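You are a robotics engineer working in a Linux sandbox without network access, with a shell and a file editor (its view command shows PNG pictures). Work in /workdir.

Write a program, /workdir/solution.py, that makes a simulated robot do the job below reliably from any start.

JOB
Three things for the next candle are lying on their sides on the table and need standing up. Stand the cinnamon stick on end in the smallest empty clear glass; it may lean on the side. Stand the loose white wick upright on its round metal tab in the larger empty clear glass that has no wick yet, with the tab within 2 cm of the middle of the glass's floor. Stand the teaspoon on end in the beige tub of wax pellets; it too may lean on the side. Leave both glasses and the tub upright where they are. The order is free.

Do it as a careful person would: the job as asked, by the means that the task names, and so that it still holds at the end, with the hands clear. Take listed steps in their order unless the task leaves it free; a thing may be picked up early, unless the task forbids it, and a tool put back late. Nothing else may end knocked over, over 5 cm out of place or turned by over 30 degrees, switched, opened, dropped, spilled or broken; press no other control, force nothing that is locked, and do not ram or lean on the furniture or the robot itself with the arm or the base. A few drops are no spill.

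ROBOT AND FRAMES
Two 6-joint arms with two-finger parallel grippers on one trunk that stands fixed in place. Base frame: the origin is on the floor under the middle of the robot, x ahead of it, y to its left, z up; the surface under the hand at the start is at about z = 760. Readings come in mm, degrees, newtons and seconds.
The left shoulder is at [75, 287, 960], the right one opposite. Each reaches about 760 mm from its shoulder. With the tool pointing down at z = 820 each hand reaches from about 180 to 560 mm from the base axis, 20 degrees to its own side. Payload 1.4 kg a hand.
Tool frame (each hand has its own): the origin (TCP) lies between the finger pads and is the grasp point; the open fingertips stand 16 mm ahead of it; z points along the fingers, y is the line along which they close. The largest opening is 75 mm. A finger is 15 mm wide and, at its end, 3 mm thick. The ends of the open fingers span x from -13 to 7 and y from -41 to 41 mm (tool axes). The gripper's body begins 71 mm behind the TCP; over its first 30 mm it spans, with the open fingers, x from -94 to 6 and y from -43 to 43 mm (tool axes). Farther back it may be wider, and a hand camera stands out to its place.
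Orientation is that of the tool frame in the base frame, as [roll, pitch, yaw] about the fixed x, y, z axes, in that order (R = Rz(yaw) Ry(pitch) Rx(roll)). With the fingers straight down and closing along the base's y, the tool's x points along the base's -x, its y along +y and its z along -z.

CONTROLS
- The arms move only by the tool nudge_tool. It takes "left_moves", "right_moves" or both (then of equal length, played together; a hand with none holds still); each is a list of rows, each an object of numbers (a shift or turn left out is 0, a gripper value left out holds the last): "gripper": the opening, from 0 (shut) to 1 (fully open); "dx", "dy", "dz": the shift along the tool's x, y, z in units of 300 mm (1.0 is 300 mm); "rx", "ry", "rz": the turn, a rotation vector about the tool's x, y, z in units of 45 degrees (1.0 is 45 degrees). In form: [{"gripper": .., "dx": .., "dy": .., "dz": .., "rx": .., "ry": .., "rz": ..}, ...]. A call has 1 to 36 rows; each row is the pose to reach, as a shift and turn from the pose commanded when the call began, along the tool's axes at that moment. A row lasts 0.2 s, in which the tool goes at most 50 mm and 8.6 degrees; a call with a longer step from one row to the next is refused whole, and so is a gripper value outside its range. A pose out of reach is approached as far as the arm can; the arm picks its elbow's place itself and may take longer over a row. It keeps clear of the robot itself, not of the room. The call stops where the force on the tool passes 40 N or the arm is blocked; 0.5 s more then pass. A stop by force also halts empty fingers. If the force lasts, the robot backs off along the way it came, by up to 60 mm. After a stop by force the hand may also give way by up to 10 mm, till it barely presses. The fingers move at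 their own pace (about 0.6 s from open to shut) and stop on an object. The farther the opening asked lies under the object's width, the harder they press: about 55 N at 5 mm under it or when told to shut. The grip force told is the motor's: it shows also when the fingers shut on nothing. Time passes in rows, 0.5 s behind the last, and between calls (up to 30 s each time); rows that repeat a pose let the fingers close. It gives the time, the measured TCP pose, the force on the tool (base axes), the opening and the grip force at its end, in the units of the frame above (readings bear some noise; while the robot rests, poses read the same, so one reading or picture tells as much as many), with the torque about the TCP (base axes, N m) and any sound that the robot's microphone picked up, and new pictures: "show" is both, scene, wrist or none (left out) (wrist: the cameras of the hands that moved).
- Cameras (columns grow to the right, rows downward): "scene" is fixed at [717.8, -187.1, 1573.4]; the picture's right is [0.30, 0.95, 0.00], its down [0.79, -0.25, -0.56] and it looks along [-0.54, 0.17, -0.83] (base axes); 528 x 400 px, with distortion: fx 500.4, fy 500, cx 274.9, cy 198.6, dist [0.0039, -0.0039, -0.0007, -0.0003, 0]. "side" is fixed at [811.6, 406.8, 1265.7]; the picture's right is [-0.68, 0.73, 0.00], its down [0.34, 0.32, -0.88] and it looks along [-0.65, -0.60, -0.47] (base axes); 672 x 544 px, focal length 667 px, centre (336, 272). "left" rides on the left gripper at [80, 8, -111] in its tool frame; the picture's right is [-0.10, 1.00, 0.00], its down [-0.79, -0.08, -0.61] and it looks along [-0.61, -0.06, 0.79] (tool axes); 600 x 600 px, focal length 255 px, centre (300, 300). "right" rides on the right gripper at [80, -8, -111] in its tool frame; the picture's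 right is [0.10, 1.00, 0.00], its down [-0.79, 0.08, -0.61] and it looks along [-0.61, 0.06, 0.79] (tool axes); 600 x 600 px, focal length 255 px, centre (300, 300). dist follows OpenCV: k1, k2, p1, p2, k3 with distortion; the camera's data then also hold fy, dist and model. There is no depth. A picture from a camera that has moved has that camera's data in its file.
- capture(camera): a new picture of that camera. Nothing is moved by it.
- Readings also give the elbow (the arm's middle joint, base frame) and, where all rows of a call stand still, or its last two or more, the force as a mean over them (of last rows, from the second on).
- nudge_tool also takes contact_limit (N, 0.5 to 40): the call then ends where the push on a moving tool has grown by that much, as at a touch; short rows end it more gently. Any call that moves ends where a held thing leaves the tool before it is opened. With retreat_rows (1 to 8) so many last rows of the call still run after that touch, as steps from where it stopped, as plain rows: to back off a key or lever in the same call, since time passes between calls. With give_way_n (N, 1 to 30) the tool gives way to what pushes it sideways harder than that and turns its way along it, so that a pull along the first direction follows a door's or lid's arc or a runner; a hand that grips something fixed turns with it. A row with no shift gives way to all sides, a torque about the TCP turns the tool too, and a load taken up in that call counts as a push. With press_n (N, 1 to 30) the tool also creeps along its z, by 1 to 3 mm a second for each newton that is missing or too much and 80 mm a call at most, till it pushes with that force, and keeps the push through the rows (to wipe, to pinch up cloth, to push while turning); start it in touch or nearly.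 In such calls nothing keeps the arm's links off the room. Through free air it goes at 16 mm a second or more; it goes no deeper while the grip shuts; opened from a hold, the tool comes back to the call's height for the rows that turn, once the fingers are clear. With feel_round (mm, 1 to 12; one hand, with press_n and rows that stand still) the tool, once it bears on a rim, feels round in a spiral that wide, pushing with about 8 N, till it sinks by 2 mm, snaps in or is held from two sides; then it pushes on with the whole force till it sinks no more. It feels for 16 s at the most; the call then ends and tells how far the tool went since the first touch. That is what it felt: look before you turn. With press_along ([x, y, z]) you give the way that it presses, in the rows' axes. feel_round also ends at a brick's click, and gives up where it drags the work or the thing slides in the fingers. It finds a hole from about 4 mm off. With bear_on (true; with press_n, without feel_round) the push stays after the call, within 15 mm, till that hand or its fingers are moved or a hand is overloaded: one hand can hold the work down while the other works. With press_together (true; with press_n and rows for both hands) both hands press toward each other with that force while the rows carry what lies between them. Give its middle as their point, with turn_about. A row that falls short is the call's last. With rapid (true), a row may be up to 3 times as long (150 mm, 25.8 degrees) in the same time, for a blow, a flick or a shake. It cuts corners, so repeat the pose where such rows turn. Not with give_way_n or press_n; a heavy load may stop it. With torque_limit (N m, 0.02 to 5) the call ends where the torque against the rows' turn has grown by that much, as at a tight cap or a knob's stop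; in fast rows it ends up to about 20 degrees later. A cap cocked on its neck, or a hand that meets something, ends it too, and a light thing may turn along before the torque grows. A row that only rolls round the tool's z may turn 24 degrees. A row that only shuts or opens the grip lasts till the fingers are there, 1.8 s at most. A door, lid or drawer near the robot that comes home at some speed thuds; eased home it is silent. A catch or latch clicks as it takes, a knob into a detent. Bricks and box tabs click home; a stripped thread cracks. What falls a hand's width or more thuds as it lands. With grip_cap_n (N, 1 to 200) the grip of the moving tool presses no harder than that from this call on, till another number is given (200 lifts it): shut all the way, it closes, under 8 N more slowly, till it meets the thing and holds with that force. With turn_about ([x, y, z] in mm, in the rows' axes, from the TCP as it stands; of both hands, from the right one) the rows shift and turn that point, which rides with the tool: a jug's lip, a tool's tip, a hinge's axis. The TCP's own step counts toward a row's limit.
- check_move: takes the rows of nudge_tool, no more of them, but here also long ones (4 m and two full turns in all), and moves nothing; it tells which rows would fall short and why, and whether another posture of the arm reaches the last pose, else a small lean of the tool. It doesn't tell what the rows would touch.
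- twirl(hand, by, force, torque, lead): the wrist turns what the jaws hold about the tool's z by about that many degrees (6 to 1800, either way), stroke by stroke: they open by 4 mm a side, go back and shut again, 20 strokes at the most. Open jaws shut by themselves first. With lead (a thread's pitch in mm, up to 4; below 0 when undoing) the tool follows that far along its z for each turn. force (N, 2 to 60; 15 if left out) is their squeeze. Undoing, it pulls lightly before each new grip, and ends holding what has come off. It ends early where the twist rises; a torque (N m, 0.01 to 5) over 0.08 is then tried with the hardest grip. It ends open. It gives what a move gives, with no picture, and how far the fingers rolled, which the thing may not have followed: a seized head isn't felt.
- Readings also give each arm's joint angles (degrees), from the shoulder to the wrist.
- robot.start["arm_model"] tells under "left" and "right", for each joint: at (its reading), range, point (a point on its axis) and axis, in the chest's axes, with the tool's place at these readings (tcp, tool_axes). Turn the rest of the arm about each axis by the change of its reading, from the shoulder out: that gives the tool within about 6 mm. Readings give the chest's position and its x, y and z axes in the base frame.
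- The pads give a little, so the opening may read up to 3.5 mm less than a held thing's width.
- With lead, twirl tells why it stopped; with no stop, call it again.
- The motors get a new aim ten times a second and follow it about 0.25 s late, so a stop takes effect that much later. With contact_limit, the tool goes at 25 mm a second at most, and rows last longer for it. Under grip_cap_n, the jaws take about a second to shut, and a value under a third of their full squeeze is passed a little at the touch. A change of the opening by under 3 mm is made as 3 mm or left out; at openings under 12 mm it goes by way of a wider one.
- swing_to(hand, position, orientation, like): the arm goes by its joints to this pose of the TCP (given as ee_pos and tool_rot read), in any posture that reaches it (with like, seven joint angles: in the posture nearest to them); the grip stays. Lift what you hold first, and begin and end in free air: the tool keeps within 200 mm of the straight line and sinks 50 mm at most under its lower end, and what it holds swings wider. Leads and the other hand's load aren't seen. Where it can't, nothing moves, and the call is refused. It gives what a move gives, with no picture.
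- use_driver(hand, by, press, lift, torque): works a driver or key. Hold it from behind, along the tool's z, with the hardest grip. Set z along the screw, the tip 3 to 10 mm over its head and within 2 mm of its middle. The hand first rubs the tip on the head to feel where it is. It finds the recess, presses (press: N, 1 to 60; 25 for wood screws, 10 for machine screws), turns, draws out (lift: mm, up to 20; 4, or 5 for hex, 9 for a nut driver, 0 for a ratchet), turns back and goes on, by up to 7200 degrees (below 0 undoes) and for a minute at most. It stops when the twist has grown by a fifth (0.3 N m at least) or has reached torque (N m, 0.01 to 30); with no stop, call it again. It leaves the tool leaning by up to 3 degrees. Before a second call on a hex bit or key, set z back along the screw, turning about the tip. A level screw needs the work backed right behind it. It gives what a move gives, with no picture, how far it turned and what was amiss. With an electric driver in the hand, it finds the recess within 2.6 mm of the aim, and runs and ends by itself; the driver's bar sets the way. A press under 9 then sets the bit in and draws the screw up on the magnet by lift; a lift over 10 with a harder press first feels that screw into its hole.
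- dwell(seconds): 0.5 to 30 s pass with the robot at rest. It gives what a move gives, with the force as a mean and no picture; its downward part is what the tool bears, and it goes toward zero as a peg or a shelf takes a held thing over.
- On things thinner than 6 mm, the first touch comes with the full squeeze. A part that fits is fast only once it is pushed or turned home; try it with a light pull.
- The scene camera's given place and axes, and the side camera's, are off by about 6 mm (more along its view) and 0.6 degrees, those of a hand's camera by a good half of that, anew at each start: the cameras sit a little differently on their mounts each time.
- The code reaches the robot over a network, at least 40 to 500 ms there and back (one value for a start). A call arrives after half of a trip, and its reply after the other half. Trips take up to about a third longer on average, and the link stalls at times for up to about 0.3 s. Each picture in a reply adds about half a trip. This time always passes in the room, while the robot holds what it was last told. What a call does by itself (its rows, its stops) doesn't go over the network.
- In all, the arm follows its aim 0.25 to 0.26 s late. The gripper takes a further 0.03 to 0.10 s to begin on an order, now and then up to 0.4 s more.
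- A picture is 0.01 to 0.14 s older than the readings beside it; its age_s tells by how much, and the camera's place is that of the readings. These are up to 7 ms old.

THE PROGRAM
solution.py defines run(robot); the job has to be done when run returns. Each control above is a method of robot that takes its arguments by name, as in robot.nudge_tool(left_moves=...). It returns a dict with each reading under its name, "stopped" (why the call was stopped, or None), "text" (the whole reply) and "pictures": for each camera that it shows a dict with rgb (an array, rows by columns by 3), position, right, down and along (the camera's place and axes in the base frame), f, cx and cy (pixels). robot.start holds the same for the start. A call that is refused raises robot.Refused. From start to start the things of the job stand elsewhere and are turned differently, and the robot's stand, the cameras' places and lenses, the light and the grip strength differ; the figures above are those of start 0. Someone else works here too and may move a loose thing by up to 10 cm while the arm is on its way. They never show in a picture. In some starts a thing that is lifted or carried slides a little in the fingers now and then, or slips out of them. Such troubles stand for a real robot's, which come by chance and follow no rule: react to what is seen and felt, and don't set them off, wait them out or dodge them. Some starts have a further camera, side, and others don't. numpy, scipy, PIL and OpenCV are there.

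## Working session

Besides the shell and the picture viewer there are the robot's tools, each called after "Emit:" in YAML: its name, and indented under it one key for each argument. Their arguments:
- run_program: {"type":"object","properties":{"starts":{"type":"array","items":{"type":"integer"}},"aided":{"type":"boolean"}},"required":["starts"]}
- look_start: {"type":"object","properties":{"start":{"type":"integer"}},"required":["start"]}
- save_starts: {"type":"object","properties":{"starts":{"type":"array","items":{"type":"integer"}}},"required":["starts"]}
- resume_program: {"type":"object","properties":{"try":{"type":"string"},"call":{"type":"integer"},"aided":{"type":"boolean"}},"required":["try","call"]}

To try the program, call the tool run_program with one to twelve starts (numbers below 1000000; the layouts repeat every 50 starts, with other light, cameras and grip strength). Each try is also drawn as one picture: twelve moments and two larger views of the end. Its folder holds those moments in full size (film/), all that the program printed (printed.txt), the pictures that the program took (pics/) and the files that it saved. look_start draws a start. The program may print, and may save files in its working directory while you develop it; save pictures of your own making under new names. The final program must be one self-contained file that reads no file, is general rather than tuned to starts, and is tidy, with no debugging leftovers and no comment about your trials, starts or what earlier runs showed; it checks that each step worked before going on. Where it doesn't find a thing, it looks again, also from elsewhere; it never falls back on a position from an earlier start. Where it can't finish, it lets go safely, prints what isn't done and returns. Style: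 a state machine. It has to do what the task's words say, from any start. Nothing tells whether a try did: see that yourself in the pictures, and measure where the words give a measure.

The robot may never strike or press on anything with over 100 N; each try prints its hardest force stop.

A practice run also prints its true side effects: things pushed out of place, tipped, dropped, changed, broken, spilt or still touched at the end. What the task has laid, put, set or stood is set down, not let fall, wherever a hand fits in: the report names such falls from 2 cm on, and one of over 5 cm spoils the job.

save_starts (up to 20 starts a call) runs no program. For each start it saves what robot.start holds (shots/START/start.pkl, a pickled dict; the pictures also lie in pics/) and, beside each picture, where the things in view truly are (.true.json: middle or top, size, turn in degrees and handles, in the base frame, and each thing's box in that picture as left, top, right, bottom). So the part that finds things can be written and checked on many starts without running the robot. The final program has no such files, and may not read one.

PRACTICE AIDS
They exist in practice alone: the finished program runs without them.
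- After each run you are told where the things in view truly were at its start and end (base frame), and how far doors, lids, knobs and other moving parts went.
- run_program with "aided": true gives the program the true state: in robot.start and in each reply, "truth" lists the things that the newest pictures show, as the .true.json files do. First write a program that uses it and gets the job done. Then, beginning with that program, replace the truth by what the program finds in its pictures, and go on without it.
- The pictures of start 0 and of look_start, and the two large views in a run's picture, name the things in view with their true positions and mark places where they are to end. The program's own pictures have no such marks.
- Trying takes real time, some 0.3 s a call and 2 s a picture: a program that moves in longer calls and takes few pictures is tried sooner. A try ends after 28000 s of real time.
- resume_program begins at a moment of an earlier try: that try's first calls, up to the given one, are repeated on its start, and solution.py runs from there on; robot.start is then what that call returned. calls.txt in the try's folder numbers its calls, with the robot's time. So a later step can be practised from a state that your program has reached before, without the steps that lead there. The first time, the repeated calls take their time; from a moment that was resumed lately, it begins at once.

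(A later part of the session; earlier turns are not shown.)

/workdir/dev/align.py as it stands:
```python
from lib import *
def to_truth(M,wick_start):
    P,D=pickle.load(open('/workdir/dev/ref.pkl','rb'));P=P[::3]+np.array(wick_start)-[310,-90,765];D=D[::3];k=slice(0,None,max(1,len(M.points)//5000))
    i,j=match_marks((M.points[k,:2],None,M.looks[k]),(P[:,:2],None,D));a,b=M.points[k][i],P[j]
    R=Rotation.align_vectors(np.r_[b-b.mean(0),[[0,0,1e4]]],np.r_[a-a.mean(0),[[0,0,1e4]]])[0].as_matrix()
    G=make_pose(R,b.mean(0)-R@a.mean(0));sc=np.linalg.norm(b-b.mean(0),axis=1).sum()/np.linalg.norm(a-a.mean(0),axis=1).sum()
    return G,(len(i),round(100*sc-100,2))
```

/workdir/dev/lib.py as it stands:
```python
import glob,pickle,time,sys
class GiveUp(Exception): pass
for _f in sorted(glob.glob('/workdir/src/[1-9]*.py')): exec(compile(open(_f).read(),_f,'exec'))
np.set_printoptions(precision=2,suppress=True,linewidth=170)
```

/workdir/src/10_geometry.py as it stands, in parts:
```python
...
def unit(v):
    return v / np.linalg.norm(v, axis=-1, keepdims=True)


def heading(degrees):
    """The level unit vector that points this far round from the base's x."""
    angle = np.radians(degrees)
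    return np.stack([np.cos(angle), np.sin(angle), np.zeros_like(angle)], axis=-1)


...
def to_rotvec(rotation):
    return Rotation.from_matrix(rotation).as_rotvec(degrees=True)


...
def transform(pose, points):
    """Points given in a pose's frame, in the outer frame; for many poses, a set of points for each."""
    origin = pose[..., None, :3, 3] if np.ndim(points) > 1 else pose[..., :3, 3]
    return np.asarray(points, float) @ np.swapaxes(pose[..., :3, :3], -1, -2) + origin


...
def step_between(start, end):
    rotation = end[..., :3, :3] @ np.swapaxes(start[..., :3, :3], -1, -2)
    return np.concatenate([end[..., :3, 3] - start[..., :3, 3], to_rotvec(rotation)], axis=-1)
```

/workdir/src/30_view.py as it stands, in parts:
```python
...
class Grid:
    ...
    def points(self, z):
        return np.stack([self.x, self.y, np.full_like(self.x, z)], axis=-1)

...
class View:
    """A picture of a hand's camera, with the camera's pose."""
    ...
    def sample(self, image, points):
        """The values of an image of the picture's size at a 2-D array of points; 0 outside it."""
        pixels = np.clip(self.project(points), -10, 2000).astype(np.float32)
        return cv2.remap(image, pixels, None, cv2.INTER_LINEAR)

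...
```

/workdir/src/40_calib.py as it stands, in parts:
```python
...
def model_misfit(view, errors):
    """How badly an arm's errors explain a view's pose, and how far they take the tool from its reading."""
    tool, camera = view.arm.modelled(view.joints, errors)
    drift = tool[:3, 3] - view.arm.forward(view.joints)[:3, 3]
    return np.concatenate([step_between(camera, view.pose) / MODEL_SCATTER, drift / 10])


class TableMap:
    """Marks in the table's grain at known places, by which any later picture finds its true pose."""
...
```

Emit:
run_program:
  starts: [10,11,12,13,14,15,16,17,18,19,20,21]
  aided: true

```text
start 10: the program ran to its end; ended at 84 s after 38 calls; force stops 0; side effects: none; picture: runs/009_start10/film.png
truly, at the start (base frame, mm): cinnamon stick middle [318.0, 38.0, 765.0], turned -104.0 degrees; votive glass top [484.0, -7.0, 767.0], turned -138.0 degrees; tabbed wick middle [360.0, -40.0, 765.0], turned -90.0 degrees; middle of the spare jar's floor top [565.0, -164.0, 767.0], turned -149.0 degrees; teaspoon middle [312.0, 255.0, 767.0], turned 103.0 degrees; wax pellet tub middle [471.0, 142.0, 804.0], turned 86.0 degrees; votive glass middle [484.0, -7.0, 791.0], turned -138.0 degrees; rosewood chopstick middle [602.0, 166.0, 843.0], turned 77.0 degrees; rose petal middle [529.0, 254.0, 763.0], turned 8.0 degrees; rose petal middle [544.0, 268.0, 763.0], turned 6.0 degrees; rose petal middle [562.0, 249.0, 763.0], turned 11.0 degrees; spare jar middle [565.0, -164.0, 801.0], turned -149.0 degrees; rose petal middle [571.0, 255.0, 763.0], turned -80.0 degrees; amber candle jar middle [609.0, 143.0, 817.0], turned -90.0 degrees; rose petal middle [587.0, 248.0, 763.0], turned -57.0 degrees; rose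 petal middle [621.0, 207.0, 762.0], turned 7.0 degrees
truly, at the end (base frame, mm): cinnamon stick middle [318.0, 38.0, 765.0], turned -104.0 degrees; votive glass top [484.0, -7.0, 767.0], turned -138.0 degrees; tabbed wick middle [360.0, -40.0, 765.0], turned -90.0 degrees; middle of the spare jar's floor top [565.0, -164.0, 767.0], turned -149.0 degrees; teaspoon middle [312.0, 255.0, 767.0], turned 103.0 degrees; wax tub top [471.0, 142.0, 764.0], turned 86.0 degrees; wax pellet tub middle [471.0, 142.0, 804.0], turned 86.0 degrees; rose petal middle [529.0, 254.0, 763.0], turned 8.0 degrees; rose petal middle [544.0, 268.0, 763.0], turned 6.0 degrees; rose petal middle [557.0, 264.0, 762.0], turned -170.0 degrees; rosewood chopstick middle [602.0, 166.0, 843.0], turned 77.0 degrees; rose petal middle [562.0, 249.0, 763.0], turned 11.0 degrees; spare jar middle [565.0, -164.0, 801.0], turned -149.0 degrees; rose petal middle [565.0, 241.0, 763.0], turned -119.0 degrees; rose petal middle [571.0, 255.0, 763.0], turned -80.0 degrees; rose petal middle [587.0, 248.0, 763.0], turned -57.0 degrees

start 11: the program ran to its end; ended at 74 s after 38 calls; force stops 0; side effects: none; picture: runs/009_start11/film.png
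truly, at the start (base frame, mm): cinnamon stick middle [280.0, 90.0, 765.0], turned -90.0 degrees; votive glass top [474.0, 1.0, 767.0], turned -77.0 degrees; tabbed wick middle [310.0, 10.0, 765.0], turned -90.0 degrees; middle of the spare jar's floor top [553.0, -94.0, 767.0], turned 76.0 degrees; teaspoon middle [265.0, 244.0, 767.0], turned 117.0 degrees; wax pellet tub middle [430.0, 210.0, 804.0], turned -90.0 degrees; rosewood chopstick middle [552.0, 216.0, 843.0], turned 78.0 degrees; votive glass middle [474.0, 1.0, 791.0], turned -77.0 degrees; rose petal middle [479.0, 304.0, 763.0], turned 8.0 degrees; rose petal middle [494.0, 318.0, 763.0], turned 6.0 degrees; amber candle jar middle [559.0, 193.0, 817.0], turned -90.0 degrees; rose petal middle [514.0, 291.0, 763.0], turned -119.0 degrees; rose petal middle [512.0, 299.0, 763.0], turned 11.0 degrees; spare jar middle [553.0, -94.0, 801.0], turned 76.0 degrees; rose petal middle [521.0, 305.0, 763.0], turned -80.0 degrees; rose petal middle [537.0, 298.0, 763.0], turned -57.0 degrees
truly, at the end (base frame, mm): cinnamon stick middle [280.0, 90.0, 765.0], turned -90.0 degrees; votive glass top [474.0, 1.0, 767.0], turned -77.0 degrees; tabbed wick middle [310.0, 10.0, 765.0], turned -90.0 degrees; middle of the spare jar's floor top [553.0, -94.0, 767.0], turned 76.0 degrees; teaspoon middle [265.0, 244.0, 767.0], turned 117.0 degrees; wax tub top [430.0, 210.0, 764.0], turned -90.0 degrees; wax pellet tub middle [430.0, 210.0, 804.0], turned -90.0 degrees; rosewood chopstick middle [552.0, 216.0, 843.0], turned 78.0 degrees; rose petal middle [479.0, 304.0, 763.0], turned 8.0 degrees; rose petal middle [494.0, 318.0, 763.0], turned 6.0 degrees; rose petal middle [507.0, 314.0, 762.0], turned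 -170.0 degrees; rose petal middle [512.0, 299.0, 763.0], turned 11.0 degrees; rose petal middle [514.0, 291.0, 763.0], turned -119.0 degrees; rose petal middle [515.0, 314.0, 762.0], turned -54.0 degrees; rose petal middle [521.0, 305.0, 763.0], turned -80.0 degrees; rose petal middle [537.0, 298.0, 763.0], turned -57.0 degrees

start 12: the program ran to its end; ended at 74 s after 38 calls; force stops 0; side effects: none; picture: runs/009_start12/film.png
truly, at the start (base frame, mm): cinnamon stick middle [280.0, -10.0, 765.0], turned -90.0 degrees; votive glass top [463.0, -40.0, 767.0], turned -121.0 degrees; tabbed wick middle [310.0, -90.0, 765.0], turned -90.0 degrees; middle of the spare jar's floor top [373.0, -132.0, 767.0], turned -4.0 degrees; teaspoon middle [280.0, 210.0, 767.0], turned -68.0 degrees; spare jar middle [373.0, -132.0, 801.0], turned -4.0 degrees; votive glass middle [463.0, -40.0, 791.0], turned -121.0 degrees; wax pellet tub middle [430.0, 110.0, 804.0], turned -90.0 degrees; rosewood chopstick middle [552.0, 116.0, 843.0], turned 77.0 degrees; rose petal middle [479.0, 204.0, 763.0], turned 8.0 degrees; rose petal middle [494.0, 218.0, 763.0], turned 6.0 degrees; rose petal middle [512.0, 199.0, 763.0], turned 11.0 degrees; amber candle jar middle [559.0, 93.0, 817.0], turned -90.0 degrees; rose petal middle [521.0, 205.0, 763.0], turned -80.0 degrees; right table drawer middle [392.0, 50.0, 648.0], slid to 0.0 (shut 0.0, open 320.0); rose petal middle [537.0, 198.0, 763.0], turned -57.0 degrees
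truly, at the end (base frame, mm): cinnamon stick middle [280.0, -10.0, 765.0], turned -90.0 degrees; votive glass top [463.0, -40.0, 767.0], turned -121.0 degrees; tabbed wick middle [310.0, -90.0, 765.0], turned -90.0 degrees; middle of the spare jar's floor top [373.0, -132.0, 767.0], turned -4.0 degrees; teaspoon middle [280.0, 210.0, 767.0], turned -68.0 degrees; spare jar middle [373.0, -132.0, 801.0], turned -4.0 degrees; rose petal middle [479.0, 204.0, 763.0], turned 8.0 degrees; rose petal middle [494.0, 218.0, 763.0], turned 6.0 degrees; wax pellet tub middle [430.0, 110.0, 804.0], turned -90.0 degrees; rose petal middle [507.0, 214.0, 762.0], turned -170.0 degrees; rose petal middle [512.0, 199.0, 763.0], turned 11.0 degrees; rose petal middle [521.0, 205.0, 763.0], turned -80.0 degrees; rose petal middle [515.0, 191.0, 763.0], turned -119.0 degrees; rosewood chopstick middle [552.0, 116.0, 843.0], turned 77.0 degrees; rose petal middle [537.0, 198.0, 763.0], turned -57.0 degrees; rose petal middle [574.0, 291.0, 763.0], turned -102.0 degrees
truly, parts that move: right table drawer slides from 0 (shut) to 320 (open) mm: 0 at the start, 0 to 0 on the way, 0 at the end

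start 13: the program ran to its end; ended at 77 s after 38 calls; force stops 0; side effects: none; picture: runs/009_start13/film.png
truly, at the start (base frame, mm): cinnamon stick middle [330.0, 40.0, 765.0], turned -90.0 degrees; votive glass top [480.0, -48.0, 767.0], turned -86.0 degrees; tabbed wick middle [360.0, -40.0, 765.0], turned -90.0 degrees; middle of the spare jar's floor top [556.0, -188.0, 767.0], turned -116.0 degrees; teaspoon middle [362.0, 216.0, 767.0], turned -89.0 degrees; votive glass middle [480.0, -48.0, 791.0], turned -86.0 degrees; wax pellet tub middle [480.0, 160.0, 804.0], turned -90.0 degrees; spare jar middle [556.0, -188.0, 801.0], turned -116.0 degrees; rosewood chopstick middle [602.0, 166.0, 843.0], turned 77.0 degrees; rose petal middle [529.0, 254.0, 763.0], turned 8.0 degrees; right table drawer middle [442.0, 100.0, 648.0], slid to 0.0 (shut 0.0, open 320.0); rose petal middle [562.0, 249.0, 763.0], turned 11.0 degrees; amber candle jar middle [609.0, 143.0, 817.0], turned -90.0 degrees
truly, at the end (base frame, mm): cinnamon stick middle [330.0, 40.0, 765.0], turned -90.0 degrees; votive glass top [480.0, -48.0, 767.0], turned -86.0 degrees; tabbed wick middle [360.0, -40.0, 765.0], turned -90.0 degrees; middle of the spare jar's floor top [556.0, -188.0, 767.0], turned -116.0 degrees; teaspoon middle [362.0, 216.0, 767.0], turned -89.0 degrees; wax tub top [480.0, 160.0, 764.0], turned -90.0 degrees; wax pellet tub middle [480.0, 160.0, 804.0], turned -90.0 degrees; rose petal middle [529.0, 254.0, 763.0], turned 8.0 degrees; spare jar middle [556.0, -188.0, 801.0], turned -116.0 degrees; rose petal middle [544.0, 268.0, 763.0], turned 6.0 degrees; rosewood chopstick middle [602.0, 166.0, 843.0], turned 77.0 degrees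; rose petal middle [562.0, 249.0, 763.0], turned 11.0 degrees; rose petal middle [565.0, 241.0, 763.0], turned -119.0 degrees; rose petal middle [571.0, 255.0, 763.0], turned -80.0 degrees; rose petal middle [587.0, 248.0, 763.0], turned -57.0 degrees; votive glass middle [480.0, -48.0, 791.0], turned -86.0 degrees
truly, parts that move: right table drawer slides from 0 (shut) to 320 (open) mm: 0 at the start, 0 to 0 on the way, 0 at the end

start 14: the program ran to its end; ended at 95 s after 38 calls; force stops 0; side effects: none; picture: runs/009_start14/film.png
truly, at the start (base frame, mm): cinnamon stick middle [330.0, 40.0, 765.0], turned -90.0 degrees; votive glass top [536.0, -45.0, 767.0], turned -146.0 degrees; tabbed wick middle [360.0, -40.0, 765.0], turned -90.0 degrees; middle of the spare jar's floor top [485.0, -181.0, 767.0], turned -6.0 degrees; teaspoon middle [353.0, 255.0, 767.0], turned -108.0 degrees; spare jar middle [485.0, -181.0, 801.0], turned -6.0 degrees; wax pellet tub middle [480.0, 160.0, 804.0], turned -90.0 degrees; votive glass middle [536.0, -45.0, 791.0], turned -146.0 degrees; rose petal middle [529.0, 254.0, 763.0], turned 8.0 degrees; rosewood chopstick middle [602.0, 166.0, 843.0], turned 77.0 degrees; rose petal middle [544.0, 268.0, 763.0], turned 6.0 degrees; rose petal middle [562.0, 249.0, 763.0], turned 11.0 degrees; rose petal middle [571.0, 255.0, 763.0], turned -80.0 degrees; amber candle jar middle [609.0, 143.0, 817.0], turned -90.0 degrees; rose petal middle [587.0, 248.0, 763.0], turned -57.0 degrees; rose petal middle [621.0, 207.0, 762.0], turned 7.0 degrees
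truly, at the end (base frame, mm): cinnamon stick middle [330.0, 40.0, 765.0], turned -90.0 degrees; votive glass top [536.0, -45.0, 767.0], turned -146.0 degrees; tabbed wick middle [360.0, -40.0, 765.0], turned -90.0 degrees; middle of the spare jar's floor top [485.0, -181.0, 767.0], turned -6.0 degrees; teaspoon middle [353.0, 255.0, 767.0], turned -108.0 degrees; wax tub top [480.0, 160.0, 764.0], turned -90.0 degrees; spare jar middle [485.0, -181.0, 801.0], turned -6.0 degrees; wax pellet tub middle [480.0, 160.0, 804.0], turned -90.0 degrees; rose petal middle [529.0, 254.0, 763.0], turned 8.0 degrees; rose petal middle [544.0, 268.0, 763.0], turned 6.0 degrees; rosewood chopstick middle [602.0, 166.0, 843.0], turned 77.0 degrees; rose petal middle [557.0, 264.0, 762.0], turned -170.0 degrees; rose petal middle [562.0, 249.0, 763.0], turned 11.0 degrees; rose petal middle [565.0, 241.0, 763.0], turned -119.0 degrees; rose petal middle [571.0, 255.0, 763.0], turned -80.0 degrees; rose petal middle [587.0, 248.0, 763.0], turned -57.0 degrees

start 15: the program ran to its end; ended at 82 s after 38 calls; force stops 0; side effects: none; picture: runs/009_start15/film.png
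truly, at the start (base frame, mm): cinnamon stick middle [380.0, 90.0, 765.0], turned -90.0 degrees; votive glass top [521.0, 32.0, 767.0], turned 141.0 degrees; tabbed wick middle [410.0, 10.0, 765.0], turned -90.0 degrees; middle of the spare jar's floor top [511.0, -183.0, 767.0], turned -131.0 degrees; teaspoon middle [316.0, 314.0, 767.0], turned 70.0 degrees; wax pellet tub middle [530.0, 210.0, 804.0], turned -90.0 degrees; votive glass middle [521.0, 32.0, 791.0], turned 141.0 degrees; spare jar middle [511.0, -183.0, 801.0], turned -131.0 degrees; rose petal middle [579.0, 304.0, 763.0], turned 8.0 degrees; rosewood chopstick middle [652.0, 216.0, 843.0], turned 77.0 degrees; rose petal middle [612.0, 299.0, 763.0], turned 11.0 degrees; rose petal middle [621.0, 304.0, 763.0], turned -80.0 degrees; right table drawer middle [492.0, 150.0, 648.0], slid to 0.0 (shut 0.0, open 320.0); amber candle jar middle [659.0, 193.0, 817.0], turned -90.0 degrees; rose petal middle [637.0, 298.0, 763.0], turned -57.0 degrees; rose bud middle [701.0, 274.0, 765.0], turned -79.0 degrees
truly, at the end (base frame, mm): cinnamon stick middle [380.0, 90.0, 765.0], turned -90.0 degrees; votive glass top [521.0, 32.0, 767.0], turned 141.0 degrees; tabbed wick middle [410.0, 10.0, 765.0], turned -90.0 degrees; middle of the spare jar's floor top [511.0, -183.0, 767.0], turned -131.0 degrees; teaspoon middle [316.0, 314.0, 767.0], turned 70.0 degrees; wax tub top [530.0, 210.0, 764.0], turned -90.0 degrees; wax pellet tub middle [530.0, 210.0, 804.0], turned -90.0 degrees; spare jar middle [511.0, -183.0, 801.0], turned -131.0 degrees; rose petal middle [579.0, 304.0, 763.0], turned 8.0 degrees; rosewood chopstick middle [652.0, 216.0, 843.0], turned 77.0 degrees; rose petal middle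 [594.0, 317.0, 763.0], turned 6.0 degrees; rose petal middle [612.0, 299.0, 763.0], turned 11.0 degrees; rose petal middle [621.0, 304.0, 763.0], turned -80.0 degrees; rose petal middle [637.0, 298.0, 763.0], turned -57.0 degrees; votive glass middle [521.0, 32.0, 791.0], turned 141.0 degrees; amber candle jar middle [659.0, 193.0, 817.0], turned -90.0 degrees
truly, parts that move: right table drawer slides from 0 (shut) to 320 (open) mm: 0 at the start, 0 to 0 on the way, 0 at the end

start 16: the program ran to its end; ended at 75 s after 38 calls; force stops 0; side effects: none; picture: runs/009_start16/film.png
truly, at the start (base frame, mm): cinnamon stick middle [330.0, 40.0, 765.0], turned -90.0 degrees; votive glass top [475.0, 35.0, 767.0], turned 137.0 degrees; tabbed wick middle [360.0, -40.0, 765.0], turned -90.0 degrees; middle of the spare jar's floor top [618.0, -81.0, 767.0], turned -90.0 degrees; teaspoon middle [330.0, 179.0, 767.0], turned 83.0 degrees; wax pellet tub middle [478.0, 168.0, 804.0], turned -90.0 degrees; votive glass middle [475.0, 35.0, 791.0], turned 137.0 degrees; rose petal middle [529.0, 254.0, 763.0], turned 8.0 degrees; rosewood chopstick middle [602.0, 166.0, 843.0], turned 78.0 degrees; rose petal middle [562.0, 249.0, 763.0], turned 11.0 degrees; amber candle jar middle [609.0, 143.0, 817.0], turned -90.0 degrees; rose petal middle [587.0, 248.0, 763.0], turned -57.0 degrees; right table drawer middle [442.0, 100.0, 648.0], slid to 0.0 (shut 0.0, open 320.0); spare jar middle [618.0, -81.0, 801.0], turned -90.0 degrees; rose bud middle [651.0, 225.0, 765.0], turned -79.0 degrees; rose bud middle [656.0, 236.0, 766.0], turned 105.0 degrees
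truly, at the end (base frame, mm): cinnamon stick middle [330.0, 40.0, 765.0], turned -90.0 degrees; votive glass top [475.0, 35.0, 767.0], turned 137.0 degrees; tabbed wick middle [360.0, -40.0, 765.0], turned -90.0 degrees; middle of the spare jar's floor top [618.0, -81.0, 767.0], turned -90.0 degrees; teaspoon middle [330.0, 179.0, 767.0], turned 83.0 degrees; wax tub top [478.0, 168.0, 764.0], turned -90.0 degrees; wax pellet tub middle [478.0, 168.0, 804.0], turned -90.0 degrees; rose petal middle [529.0, 254.0, 763.0], turned 8.0 degrees; rose petal middle [544.0, 268.0, 763.0], turned 6.0 degrees; rosewood chopstick middle [602.0, 166.0, 843.0], turned 78.0 degrees; rose petal middle [562.0, 249.0, 763.0], turned 11.0 degrees; rose petal middle [571.0, 255.0, 763.0], turned -80.0 degrees; rose petal middle [587.0, 248.0, 763.0], turned -57.0 degrees; rose petal middle [624.0, 341.0, 763.0], turned -102.0 degrees; votive glass middle [475.0, 35.0, 791.0], turned 137.0 degrees; amber candle jar middle [609.0, 143.0, 817.0], turned -90.0 degrees
truly, parts that move: right table drawer slides from 0 (shut) to 320 (open) mm: 0 at the start, 0 to 0 on the way, 0 at the end

start 17: the program ran to its end; ended at 85 s after 38 calls; force stops 0; side effects: none; picture: runs/009_start17/film.png
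truly, at the start (base frame, mm): cinnamon stick middle [380.0, 40.0, 765.0], turned -90.0 degrees; votive glass top [578.0, -10.0, 767.0], turned 40.0 degrees; tabbed wick middle [410.0, -40.0, 765.0], turned -90.0 degrees; middle of the spare jar's floor top [675.0, -109.0, 767.0], turned 99.0 degrees; teaspoon middle [376.0, 170.0, 767.0], turned 169.0 degrees; wax pellet tub middle [530.0, 160.0, 804.0], turned -90.0 degrees; votive glass middle [578.0, -10.0, 791.0], turned 40.0 degrees; rose petal middle [579.0, 254.0, 763.0], turned 8.0 degrees; rosewood chopstick middle [652.0, 166.0, 843.0], turned 78.0 degrees; rose petal middle [594.0, 268.0, 763.0], turned 6.0 degrees; rose petal middle [612.0, 249.0, 763.0], turned 11.0 degrees; rose petal middle [607.0, 264.0, 762.0], turned -170.0 degrees; rose petal middle [614.0, 241.0, 763.0], turned -119.0 degrees; rose petal middle [621.0, 255.0, 763.0], turned -80.0 degrees; right table drawer middle [492.0, 100.0, 648.0], slid to 0.0 (shut 0.0, open 320.0); amber candle jar middle [659.0, 143.0, 817.0], turned -90.0 degrees
truly, at the end (base frame, mm): cinnamon stick middle [380.0, 40.0, 765.0], turned -90.0 degrees; votive glass top [578.0, -10.0, 767.0], turned 40.0 degrees; tabbed wick middle [410.0, -40.0, 765.0], turned -90.0 degrees; middle of the spare jar's floor top [675.0, -109.0, 767.0], turned 99.0 degrees; teaspoon middle [376.0, 170.0, 767.0], turned 169.0 degrees; wax tub top [530.0, 160.0, 764.0], turned -90.0 degrees; wax pellet tub middle [530.0, 160.0, 804.0], turned -90.0 degrees; rose petal middle [579.0, 254.0, 763.0], turned 8.0 degrees; rose petal middle [594.0, 268.0, 763.0], turned 6.0 degrees; rose petal middle [607.0, 264.0, 762.0], turned -170.0 degrees; rose petal middle [612.0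, 249.0, 763.0], turned 11.0 degrees; rosewood chopstick middle [652.0, 166.0, 843.0], turned 78.0 degrees; rose petal middle [614.0, 241.0, 763.0], turned -119.0 degrees; rose petal middle [621.0, 255.0, 763.0], turned -80.0 degrees; rose petal middle [637.0, 248.0, 763.0], turned -57.0 degrees; rose petal middle [674.0, 341.0, 763.0], turned -102.0 degrees
truly, parts that move: right table drawer slides from 0 (shut) to 320 (open) mm: 0 at the start, 0 to 0 on the way, 0 at the end

start 18: the program ran to its end; ended at 76 s after 38 calls; force stops 0; side effects: none; picture: runs/009_start18/film.png
truly, at the start (base frame, mm): cinnamon stick middle [311.0, -18.0, 765.0], turned -68.0 degrees; votive glass top [474.0, -12.0, 767.0], turned 50.0 degrees; tabbed wick middle [360.0, -40.0, 765.0], turned -90.0 degrees; middle of the spare jar's floor top [610.0, -111.0, 767.0], turned -98.0 degrees; teaspoon middle [326.0, 173.0, 767.0], turned -51.0 degrees; wax pellet tub middle [480.0, 160.0, 804.0], turned -90.0 degrees; votive glass middle [474.0, -12.0, 791.0], turned 50.0 degrees; rosewood chopstick middle [602.0, 166.0, 843.0], turned 77.0 degrees; rose petal middle [529.0, 254.0, 763.0], turned 8.0 degrees; rose petal middle [544.0, 268.0, 763.0], turned 6.0 degrees; rose petal middle [562.0, 249.0, 763.0], turned 11.0 degrees; amber candle jar middle [609.0, 143.0, 817.0], turned -90.0 degrees; rose petal middle [571.0, 255.0, 763.0], turned -80.0 degrees; rose petal middle [587.0, 248.0, 763.0], turned -57.0 degrees; spare jar middle [610.0, -111.0, 801.0], turned -98.0 degrees; rose bud middle [651.0, 224.0, 765.0], turned -79.0 degrees
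truly, at the end (base frame, mm): cinnamon stick middle [311.0, -18.0, 765.0], turned -68.0 degrees; votive glass top [474.0, -12.0, 767.0], turned 50.0 degrees; tabbed wick middle [360.0, -40.0, 765.0], turned -90.0 degrees; middle of the spare jar's floor top [610.0, -111.0, 767.0], turned -98.0 degrees; teaspoon middle [326.0, 173.0, 767.0], turned -51.0 degrees; wax tub top [480.0, 160.0, 764.0], turned -90.0 degrees; wax pellet tub middle [480.0, 160.0, 804.0], turned -90.0 degrees; rose petal middle [529.0, 254.0, 763.0], turned 8.0 degrees; rose petal middle [544.0, 268.0, 763.0], turned 6.0 degrees; rosewood chopstick middle [602.0, 166.0, 843.0], turned 77.0 degrees; rose petal middle [557.0, 264.0, 762.0], turned -170.0 degrees; rose petal middle [562.0, 249.0, 763.0], turned 11.0 degrees; rose petal middle [565.0, 241.0, 763.0], turned -119.0 degrees; rose petal middle [571.0, 255.0, 763.0], turned -80.0 degrees; rose petal middle [587.0, 248.0, 763.0], turned -57.0 degrees; rose petal middle [624.0, 341.0, 763.0], turned -102.0 degrees

start 19: the program ran to its end; ended at 87 s after 38 calls; force stops 0; side effects: none; picture: runs/009_start19/film.png
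truly, at the start (base frame, mm): cinnamon stick middle [330.0, 90.0, 765.0], turned -90.0 degrees; votive glass top [480.0, 70.0, 767.0], turned -90.0 degrees; tabbed wick middle [360.0, 10.0, 765.0], turned -90.0 degrees; middle of the spare jar's floor top [552.0, -36.0, 767.0], turned 152.0 degrees; teaspoon middle [281.0, 289.0, 767.0], turned -170.0 degrees; wax pellet tub middle [480.0, 210.0, 804.0], turned -90.0 degrees; votive glass middle [480.0, 70.0, 791.0], turned -90.0 degrees; rose petal middle [529.0, 304.0, 763.0], turned 8.0 degrees; rosewood chopstick middle [602.0, 216.0, 843.0], turned 77.0 degrees; rose petal middle [544.0, 318.0, 763.0], turned 6.0 degrees; spare jar middle [552.0, -36.0, 801.0], turned 152.0 degrees; rose petal middle [562.0, 299.0, 763.0], turned 11.0 degrees; rose petal middle [565.0, 291.0, 763.0], turned -119.0 degrees; rose petal middle [571.0, 305.0, 763.0], turned -80.0 degrees; rose petal middle [587.0, 298.0, 763.0], turned -57.0 degrees; amber candle jar middle [609.0, 193.0, 817.0], turned -90.0 degrees
truly, at the end (base frame, mm): cinnamon stick middle [330.0, 90.0, 765.0], turned -90.0 degrees; votive glass top [480.0, 70.0, 767.0], turned -90.0 degrees; tabbed wick middle [360.0, 10.0, 765.0], turned -90.0 degrees; middle of the spare jar's floor top [552.0, -36.0, 767.0], turned 152.0 degrees; teaspoon middle [281.0, 289.0, 767.0], turned -170.0 degrees; wax tub top [480.0, 210.0, 764.0], turned -90.0 degrees; wax pellet tub middle [480.0, 210.0, 804.0], turned -90.0 degrees; rosewood chopstick middle [602.0, 216.0, 843.0], turned 77.0 degrees; rose petal middle [529.0, 304.0, 763.0], turned 8.0 degrees; rose petal middle [544.0, 318.0, 763.0], turned 6.0 degrees; rose petal middle [557.0, 314.0, 762.0],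 turned -170.0 degrees; rose petal middle [562.0, 299.0, 763.0], turned 11.0 degrees; rose petal middle [565.0, 291.0, 763.0], turned -119.0 degrees; rose petal middle [565.0, 313.0, 762.0], turned -54.0 degrees; rose petal middle [571.0, 305.0, 763.0], turned -80.0 degrees; rose petal middle [587.0, 298.0, 763.0], turned -57.0 degrees

start 20: the program ran to its end; ended at 74 s after 38 calls; force stops 0; side effects: none; picture: runs/009_start20/film.png
truly, at the start (base frame, mm): cinnamon stick middle [380.0, 90.0, 765.0], turned -90.0 degrees; votive glass top [543.0, 10.0, 767.0], turned -53.0 degrees; tabbed wick middle [410.0, 10.0, 765.0], turned -90.0 degrees; middle of the spare jar's floor top [578.0, -182.0, 767.0], turned -115.0 degrees; teaspoon middle [395.0, 294.0, 767.0], turned 86.0 degrees; votive glass middle [543.0, 10.0, 791.0], turned -53.0 degrees; wax pellet tub middle [530.0, 210.0, 804.0], turned -90.0 degrees; spare jar middle [578.0, -182.0, 801.0], turned -115.0 degrees
truly, at the end (base frame, mm): cinnamon stick middle [380.0, 90.0, 765.0], turned -90.0 degrees; votive glass top [543.0, 10.0, 767.0], turned -53.0 degrees; tabbed wick middle [410.0, 10.0, 765.0], turned -90.0 degrees; middle of the spare jar's floor top [578.0, -182.0, 767.0], turned -115.0 degrees; teaspoon middle [395.0, 294.0, 767.0], turned 86.0 degrees; wax tub top [530.0, 210.0, 764.0], turned -90.0 degrees; wax pellet tub middle [530.0, 210.0, 804.0], turned -90.0 degrees; spare jar middle [578.0, -182.0, 801.0], turned -115.0 degrees; rose petal middle [579.0, 304.0, 763.0], turned 8.0 degrees; rosewood chopstick middle [652.0, 216.0, 843.0], turned 77.0 degrees; rose petal middle [594.0, 317.0, 763.0], turned 6.0 degrees; rose petal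 middle [607.0, 314.0, 762.0], turned -170.0 degrees; rose petal middle [612.0, 299.0, 763.0], turned 11.0 degrees; rose petal middle [621.0, 304.0, 763.0], turned -80.0 degrees; rose petal middle [637.0, 298.0, 763.0], turned -57.0 degrees; amber candle jar middle [659.0, 193.0, 817.0], turned -90.0 degrees

start 21: the program ran to its end; ended at 83 s after 38 calls; force stops 0; side effects: none; picture: runs/009_start21/film.png
truly, at the start (base frame, mm): cinnamon stick middle [376.0, 51.0, 765.0], turned 63.0 degrees; votive glass top [529.0, -75.0, 767.0], turned 175.0 degrees; tabbed wick middle [410.0, -90.0, 765.0], turned -90.0 degrees; teaspoon middle [301.0, 193.0, 767.0], turned -102.0 degrees; votive glass middle [529.0, -75.0, 791.0], turned 175.0 degrees; wax pellet tub middle [522.0, 104.0, 804.0], turned -87.0 degrees; spare jar middle [579.0, -174.0, 801.0], turned 28.0 degrees; rose petal middle [579.0, 204.0, 763.0], turned 8.0 degrees; rosewood chopstick middle [652.0, 116.0, 843.0], turned 78.0 degrees; right table drawer middle [492.0, 50.0, 648.0], slid to 0.0 (shut 0.0, open 320.0); rose petal middle [594.0, 218.0, 763.0], turned 6.0 degrees; rose petal middle [612.0, 199.0, 763.0], turned 11.0 degrees; rose petal middle [621.0, 205.0, 763.0], turned -80.0 degrees
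truly, at the end (base frame, mm): cinnamon stick middle [376.0, 51.0, 765.0], turned 63.0 degrees; votive glass top [529.0, -75.0, 767.0], turned 175.0 degrees; tabbed wick middle [410.0, -90.0, 765.0], turned -90.0 degrees; middle of the spare jar's floor top [579.0, -174.0, 767.0], turned 28.0 degrees; teaspoon middle [301.0, 193.0, 767.0], turned -102.0 degrees; wax tub top [522.0, 104.0, 764.0], turned -87.0 degrees; wax pellet tub middle [522.0, 104.0, 804.0], turned -87.0 degrees; spare jar middle [579.0, -174.0, 801.0], turned 28.0 degrees; rose petal middle [579.0, 204.0, 763.0], turned 8.0 degrees; rose petal middle [594.0, 218.0, 763.0], turned 6.0 degrees; votive glass middle [529.0, -75.0, 791.0], turned 175.0 degrees; rose petal middle [612.0, 199.0, 763.0], turned 11.0 degrees; rose petal middle [621.0, 205.0, 763.0], turned -80.0 degrees; rosewood chopstick middle [652.0, 116.0, 843.0], turned 78.0 degrees; rose petal middle [637.0, 198.0, 763.0], turned -57.0 degrees; rose petal middle [674.0, 291.0, 763.0], turned -102.0 degrees
truly, parts that move: right table drawer slides from 0 (shut) to 320 (open) mm: 0 at the start, 0 to 0 on the way, 0 at the end
```

```bash
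cd /workdir; cat > dev/prep.py <<'E'
from lib import *
from align import to_truth
import json,os
def load_survey(d):
    S=pickle.load(open(d+'/survey.pkl','rb'));arms={h:Arm(h,S['start']) for h in ('left','right')};V=[]
    fs=[f for f in sorted(glob.glob(d+'/pics/*.png')) if f[-8:-4] in('left','ight') and '/000_' not in f]
    for f,(h,j,w) in zip(fs,S['views']):
        p=json.load(open(f[:-3]+'json'));p['rgb']=cv2.imread(f)[:,:,::-1];a=arms[h];a.joints=j;a.width=w;V.append(View(p,a))
    return S,arms,V
if __name__=='__main__':
  os.makedirs('/workdir/data',exist_ok=True)
  for d in sys.argv[1:]:
    s=int(d.split('start')[-1]);S,arms,V=load_survey(d);t=time.process_time();M=TableMap(V,list(arms.values()));t=time.process_time()-t
    th={}
    for T in S['truth']: th.update(T)
    G,q=to_truth(M,th['tabbed wick']['centre']);GI=np.linalg.inv(G)
    for n,x in th.items():
        x['centre']=transform(GI,x['centre']);x['yaw']=x.get('yaw',0)+to_rotvec(GI[:3,:3])[2]
    pickle.dump((V,arms,M,th,S['start']),open(f'/workdir/data/{s}.pkl','wb'))
    mf=np.array([model_misfit(v,v.arm.errors)[:6] for v in V])
    print(s,round(t,1),len(M.points),step_between(np.eye(4),G)[[0,1,5]],q,'misfit',np.abs(mf).max(0))
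E
python3 dev/prep.py runs/009_start*
```

```text
10 9.0 10683 [ 1.29  0.05 -0.02] (964, np.float64(-0.02)) misfit [1.15 1.26 0.81 1.28 1.68 1.23]
11 9.2 10389 [ 1.73 -0.61 -0.17] (998, np.float64(-0.35)) misfit [0.95 1.42 1.11 1.71 2.07 1.37]
12 9.8 10706 [-0.18 -0.07 -0.09] (1008, np.float64(-0.15)) misfit [0.82 1.2  0.61 2.04 0.93 1.59]
13 8.8 9168 [-3.6  -1.83  0.15] (1455, np.float64(-0.28)) misfit [0.97 1.25 0.84 1.41 2.02 1.56]
14 9.7 9068 [-0.92 -2.51  0.05] (1113, np.float64(-0.09)) misfit [0.87 0.92 0.7  1.31 1.13 1.49]
15 10.4 9070 [-2.8   1.15  0.36] (1087, np.float64(-0.18)) misfit [0.85 1.32 0.43 1.42 1.33 1.41]
16 9.5 8216 [0.97 3.21 0.15] (1004, np.float64(-0.16)) misfit [1.14 1.69 1.04 1.68 1.41 1.41]
17 9.5 8554 [ 0.36 -3.57 -0.08] (701, np.float64(-0.03)) misfit [0.97 1.17 0.55 1.46 1.32 1.4 ]
18 11.1 10359 [-0.15  0.87  0.02] (1069, np.float64(-0.13)) misfit [1.12 1.45 0.93 1.25 1.59 1.33]
19 9.8 12149 [ 0.54 -1.96 -0.02] (984, np.float64(-0.03)) misfit [1.11 1.01 0.55 1.72 1.59 1.36]
20 9.9 11527 [ 0.84 -2.02  0.11] (978, np.float64(-0.16)) misfit [1.15 1.36 1.09 2.2  1.74 1.43]
21 11.2 9726 [-0.86  2.69  0.06] (1182, np.float64(0.03)) misfit [0.82 1.17 1.33 1.41 1.33 1.63]
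```

```bash
cd /workdir; cat > dev/t5.py <<'E'
from lib import *
out=[]
for s in (12,17,19,21):
    V,arms,M,th,st=pickle.load(open(f'/workdir/data/{s}.pkl','rb'))
    P=WORK_AREA.points(764.);L=[]
    for v in V:
        im=v.rgb.astype(np.float32);m=np.ones((600,600),np.float32);cv2.fillPoly(m,[np.array([[300,255],[200,400],[150,450],[130,600],[470,600],[450,450],[400,400]])],0)
        f=v.sample(im,P);k=v.sample(m,P)>.99
        d=np.linalg.norm(P-v.pose[:3,3],axis=2);k&=(v.pose[2,3]-760)/d>.6
        f[~k]=np.nan;L.append(f)
    med=np.nan_to_num(np.nanmedian(L,axis=0));out.append(med[::-1,::-1,::-1].astype(np.uint8))
cv2.imwrite('/tmp/m.png',np.vstack([np.hstack(out[:2]),np.hstack(out[2:])]))
E
python3 -W ignore dev/t5.py
```

```text
(no output)
```

View /tmp/m.png

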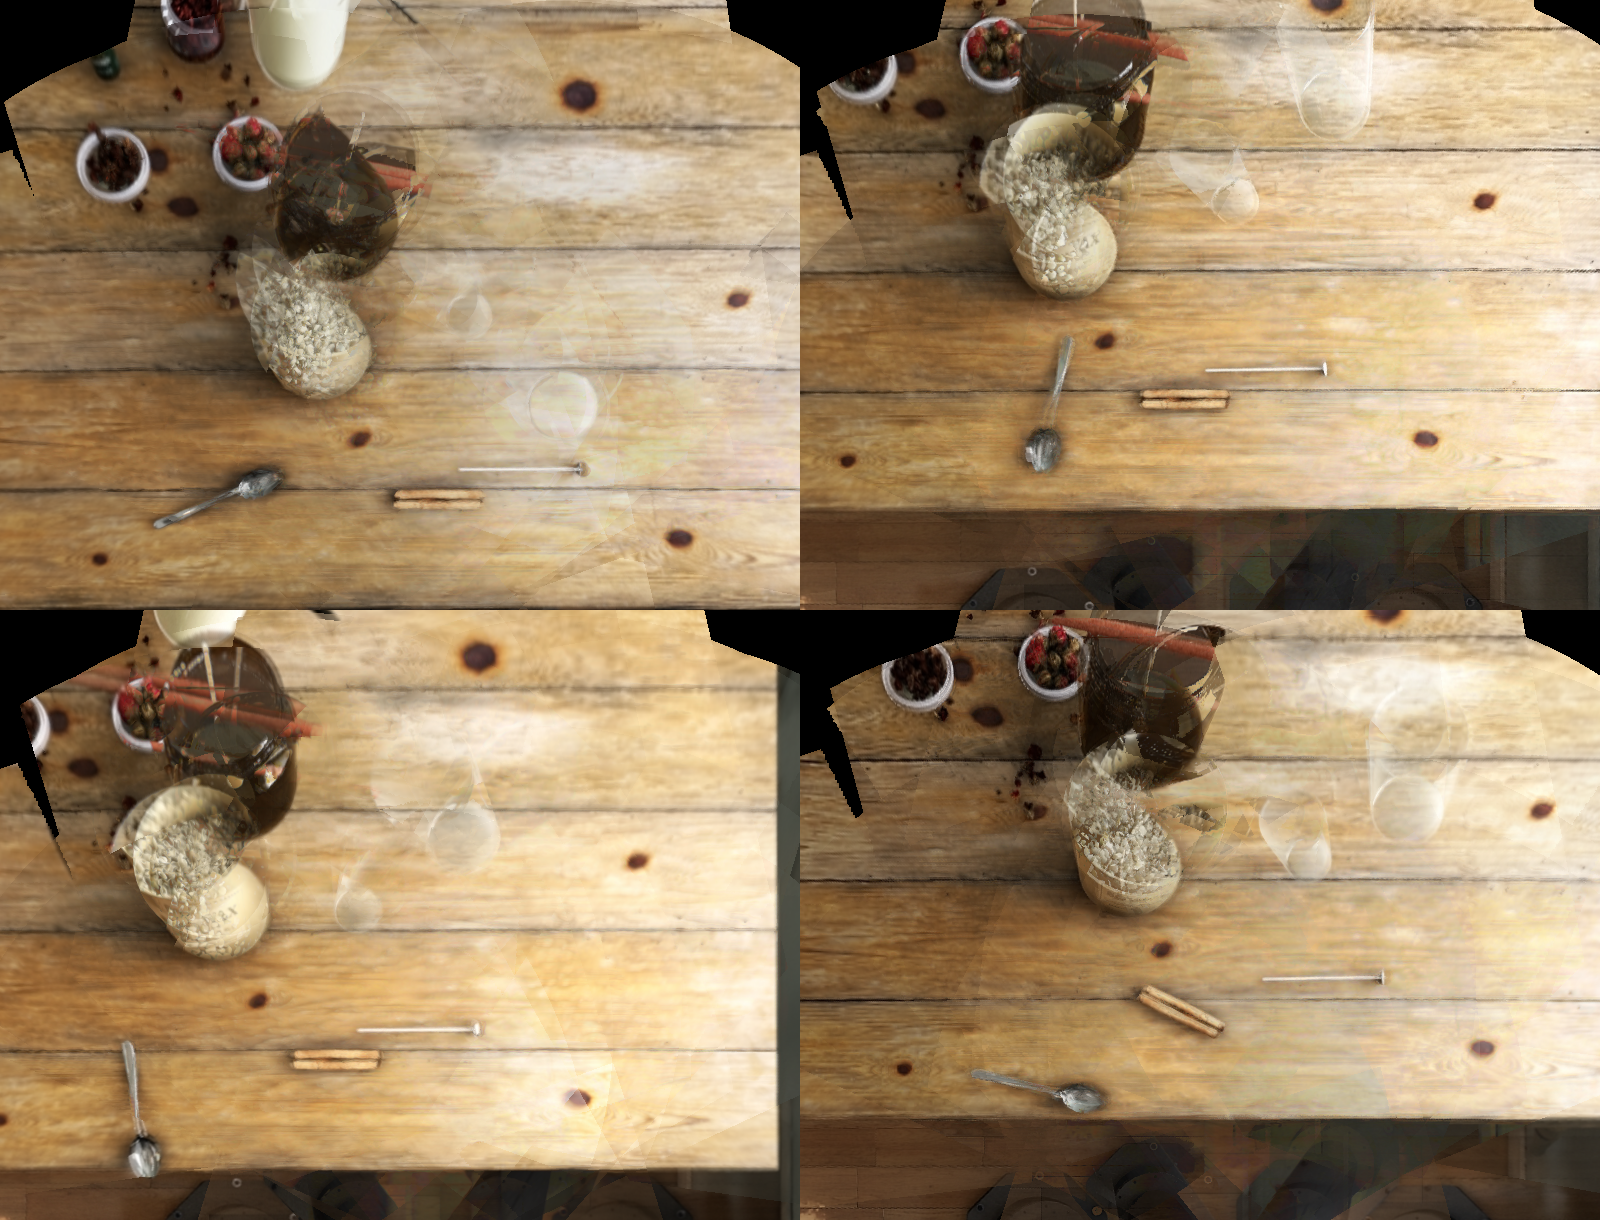

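```bash
cd /workdir; cat > dev/t6.py <<'E'
from lib import *
m=np.ones((600,600),np.float32);cv2.fillPoly(m,[np.array([[300,255],[200,400],[150,450],[130,600],[470,600],[450,450],[400,400]])],0)
a,b=np.meshgrid(np.arange(-85,85,.25),np.arange(-25,25,.25))
rows={};prof={}
for s in range(10,22):
    V,arms,M,th,st=pickle.load(open(f'/workdir/data/{s}.pkl','rb'))
    for n,z in (('cinnamon stick',767),('teaspoon',767),('tabbed wick',764)):
        c=th[n]['centre'];d=heading(th[n]['yaw']);P=c+a[...,None]*d+b[...,None]*np.cross(UP,d);P[...,2]=z;L=[]
        for v in V:
            f=v.sample(v.rgb.astype(np.float32),P);k=v.sample(m,P)>.99
            if k.all() and unit(v.pose[:3,3]-c)[2]>.75: L.append(f)
        rows.setdefault(n,[]).append(np.median(L,axis=0))
    # radial profiles: silhouette edge energy at (r,z)
    for n in ('spare jar','votive glass','wax pellet tub','amber candle jar'):
        c=th[n]['centre'];r,z=np.meshgrid(np.arange(-70,70,.25),np.arange(880,750,-.25))
        for v in V:
            u=unit(np.cross(v.pose[:3,3]-c,UP));P=c*[1,1,0]+r[...,None]*u+z[...,None]*UP
            if (v.sample(m,P[::40,::40])>.99).mean()<.9: continue
            g=np.log(v.rgb[...,2].astype(np.float32)+20);g=cv2.GaussianBlur(g,(0,0),.7)-cv2.GaussianBlur(g,(0,0),3)
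            acc=0
            hz=unit((v.pose[:3,3]-c)*[1,1,0])
            for an in (0,):
                acc=acc+np.clip(v.sample(g,P),-.15,.15)
            prof.setdefault(n,[]).append(acc)
im=np.vstack([np.hstack([np.mean(rows[n],axis=0),rows[n][2],rows[n][9]]) for n in rows])[...,::-1]
pr=np.hstack([np.clip(128+np.mean(prof[n],axis=0)*2000,0,255) for n in prof]);pr=np.dstack([pr]*3)[:,:2040]
cv2.imwrite('/tmp/m.png',np.vstack([im,pr]).astype(np.uint8))
E
python3 -W ignore dev/t6.py
```

```text
Traceback (most recent call last):
  File "/workdir/dev/t6.py", line 25, in <module>
    im=np.vstack([np.hstack([np.mean(rows[n],axis=0),rows[n][2],rows[n][9]]) for n in rows])[...,::-1]
                             ~~~~~~~^^^^^^^^^^^^^^^^
ValueError: setting an array element with a sequence. The requested array has an inhomogeneous shape after 1 dimensions. The detected shape was (12,) + inhomogeneous part.
```

View /tmp/m.png

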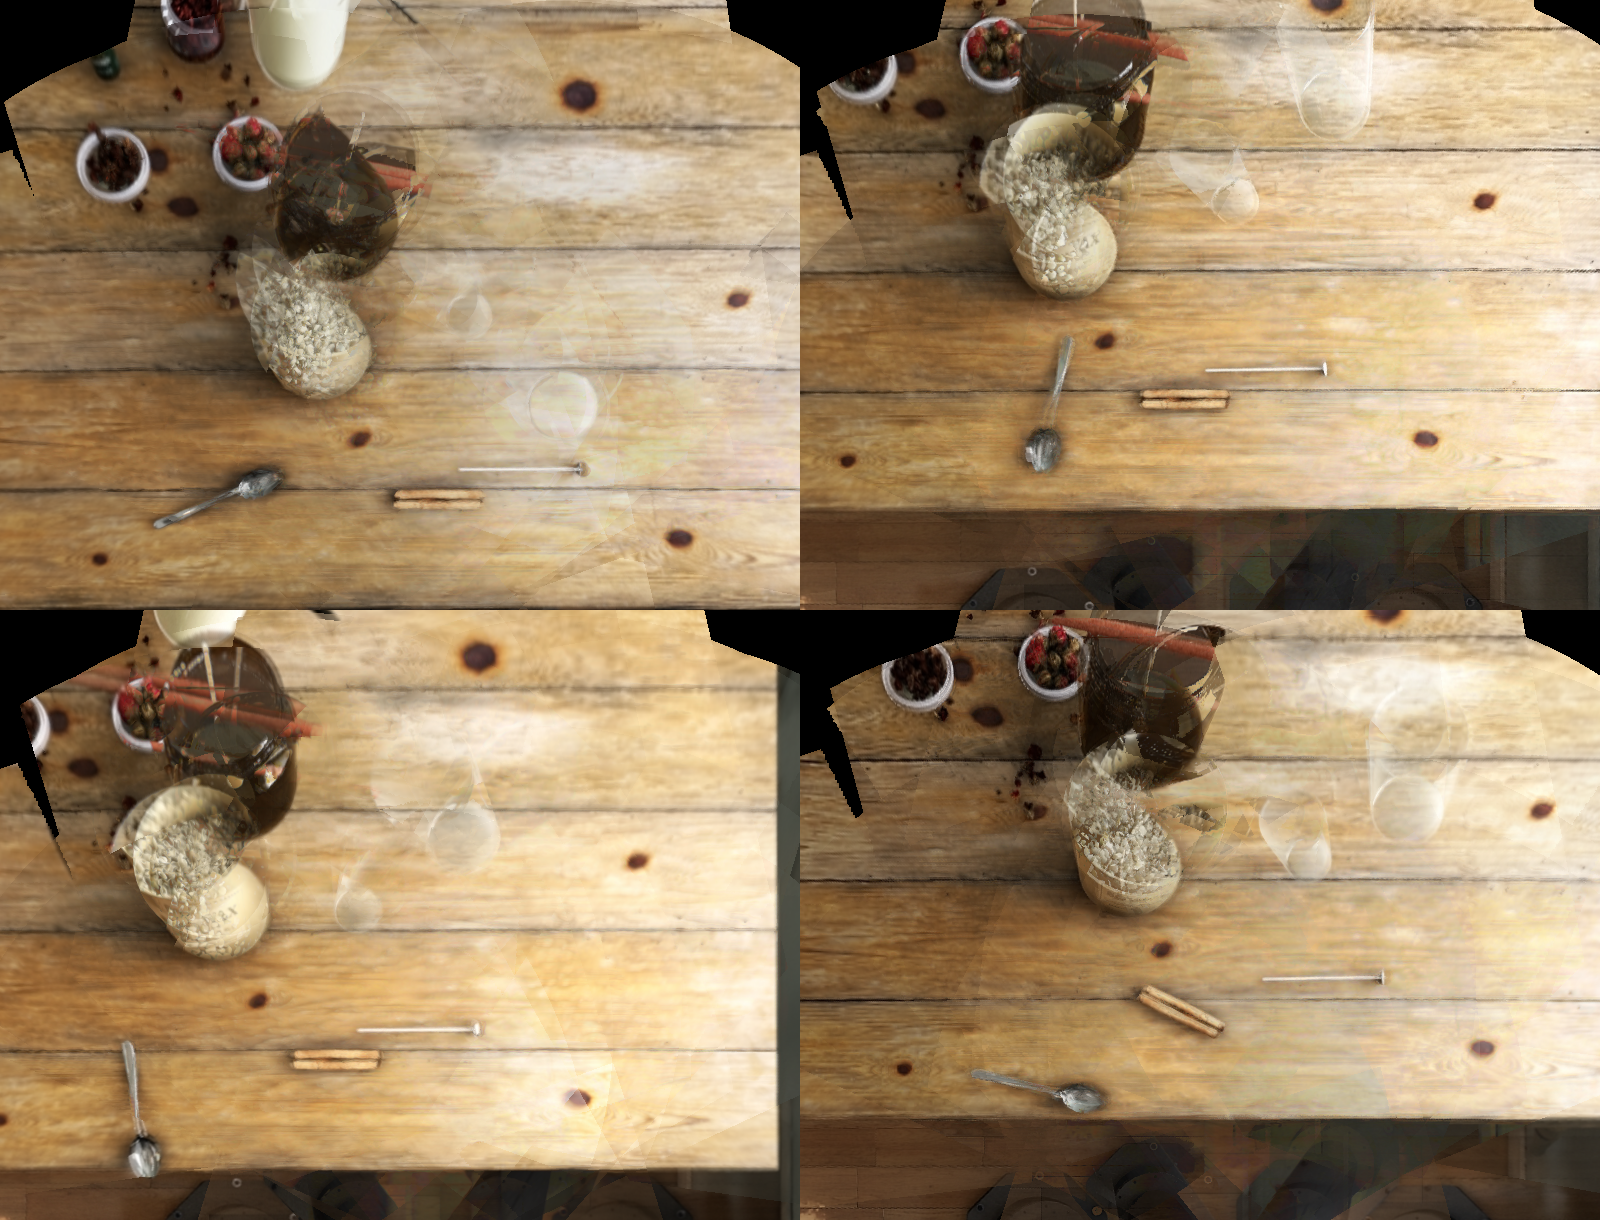

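```bash
cd /workdir; rm /tmp/m.png; sed -i 's/\[2\]>.75/[2]>.6/; s/rows.setdefault(n,\[\]).append(np.median(L,axis=0))/if L: rows.setdefault(n,[]).append(np.median(L,axis=0))/' dev/t6.py; python3 -W ignore dev/t6.py
```

```text
(no output)
```

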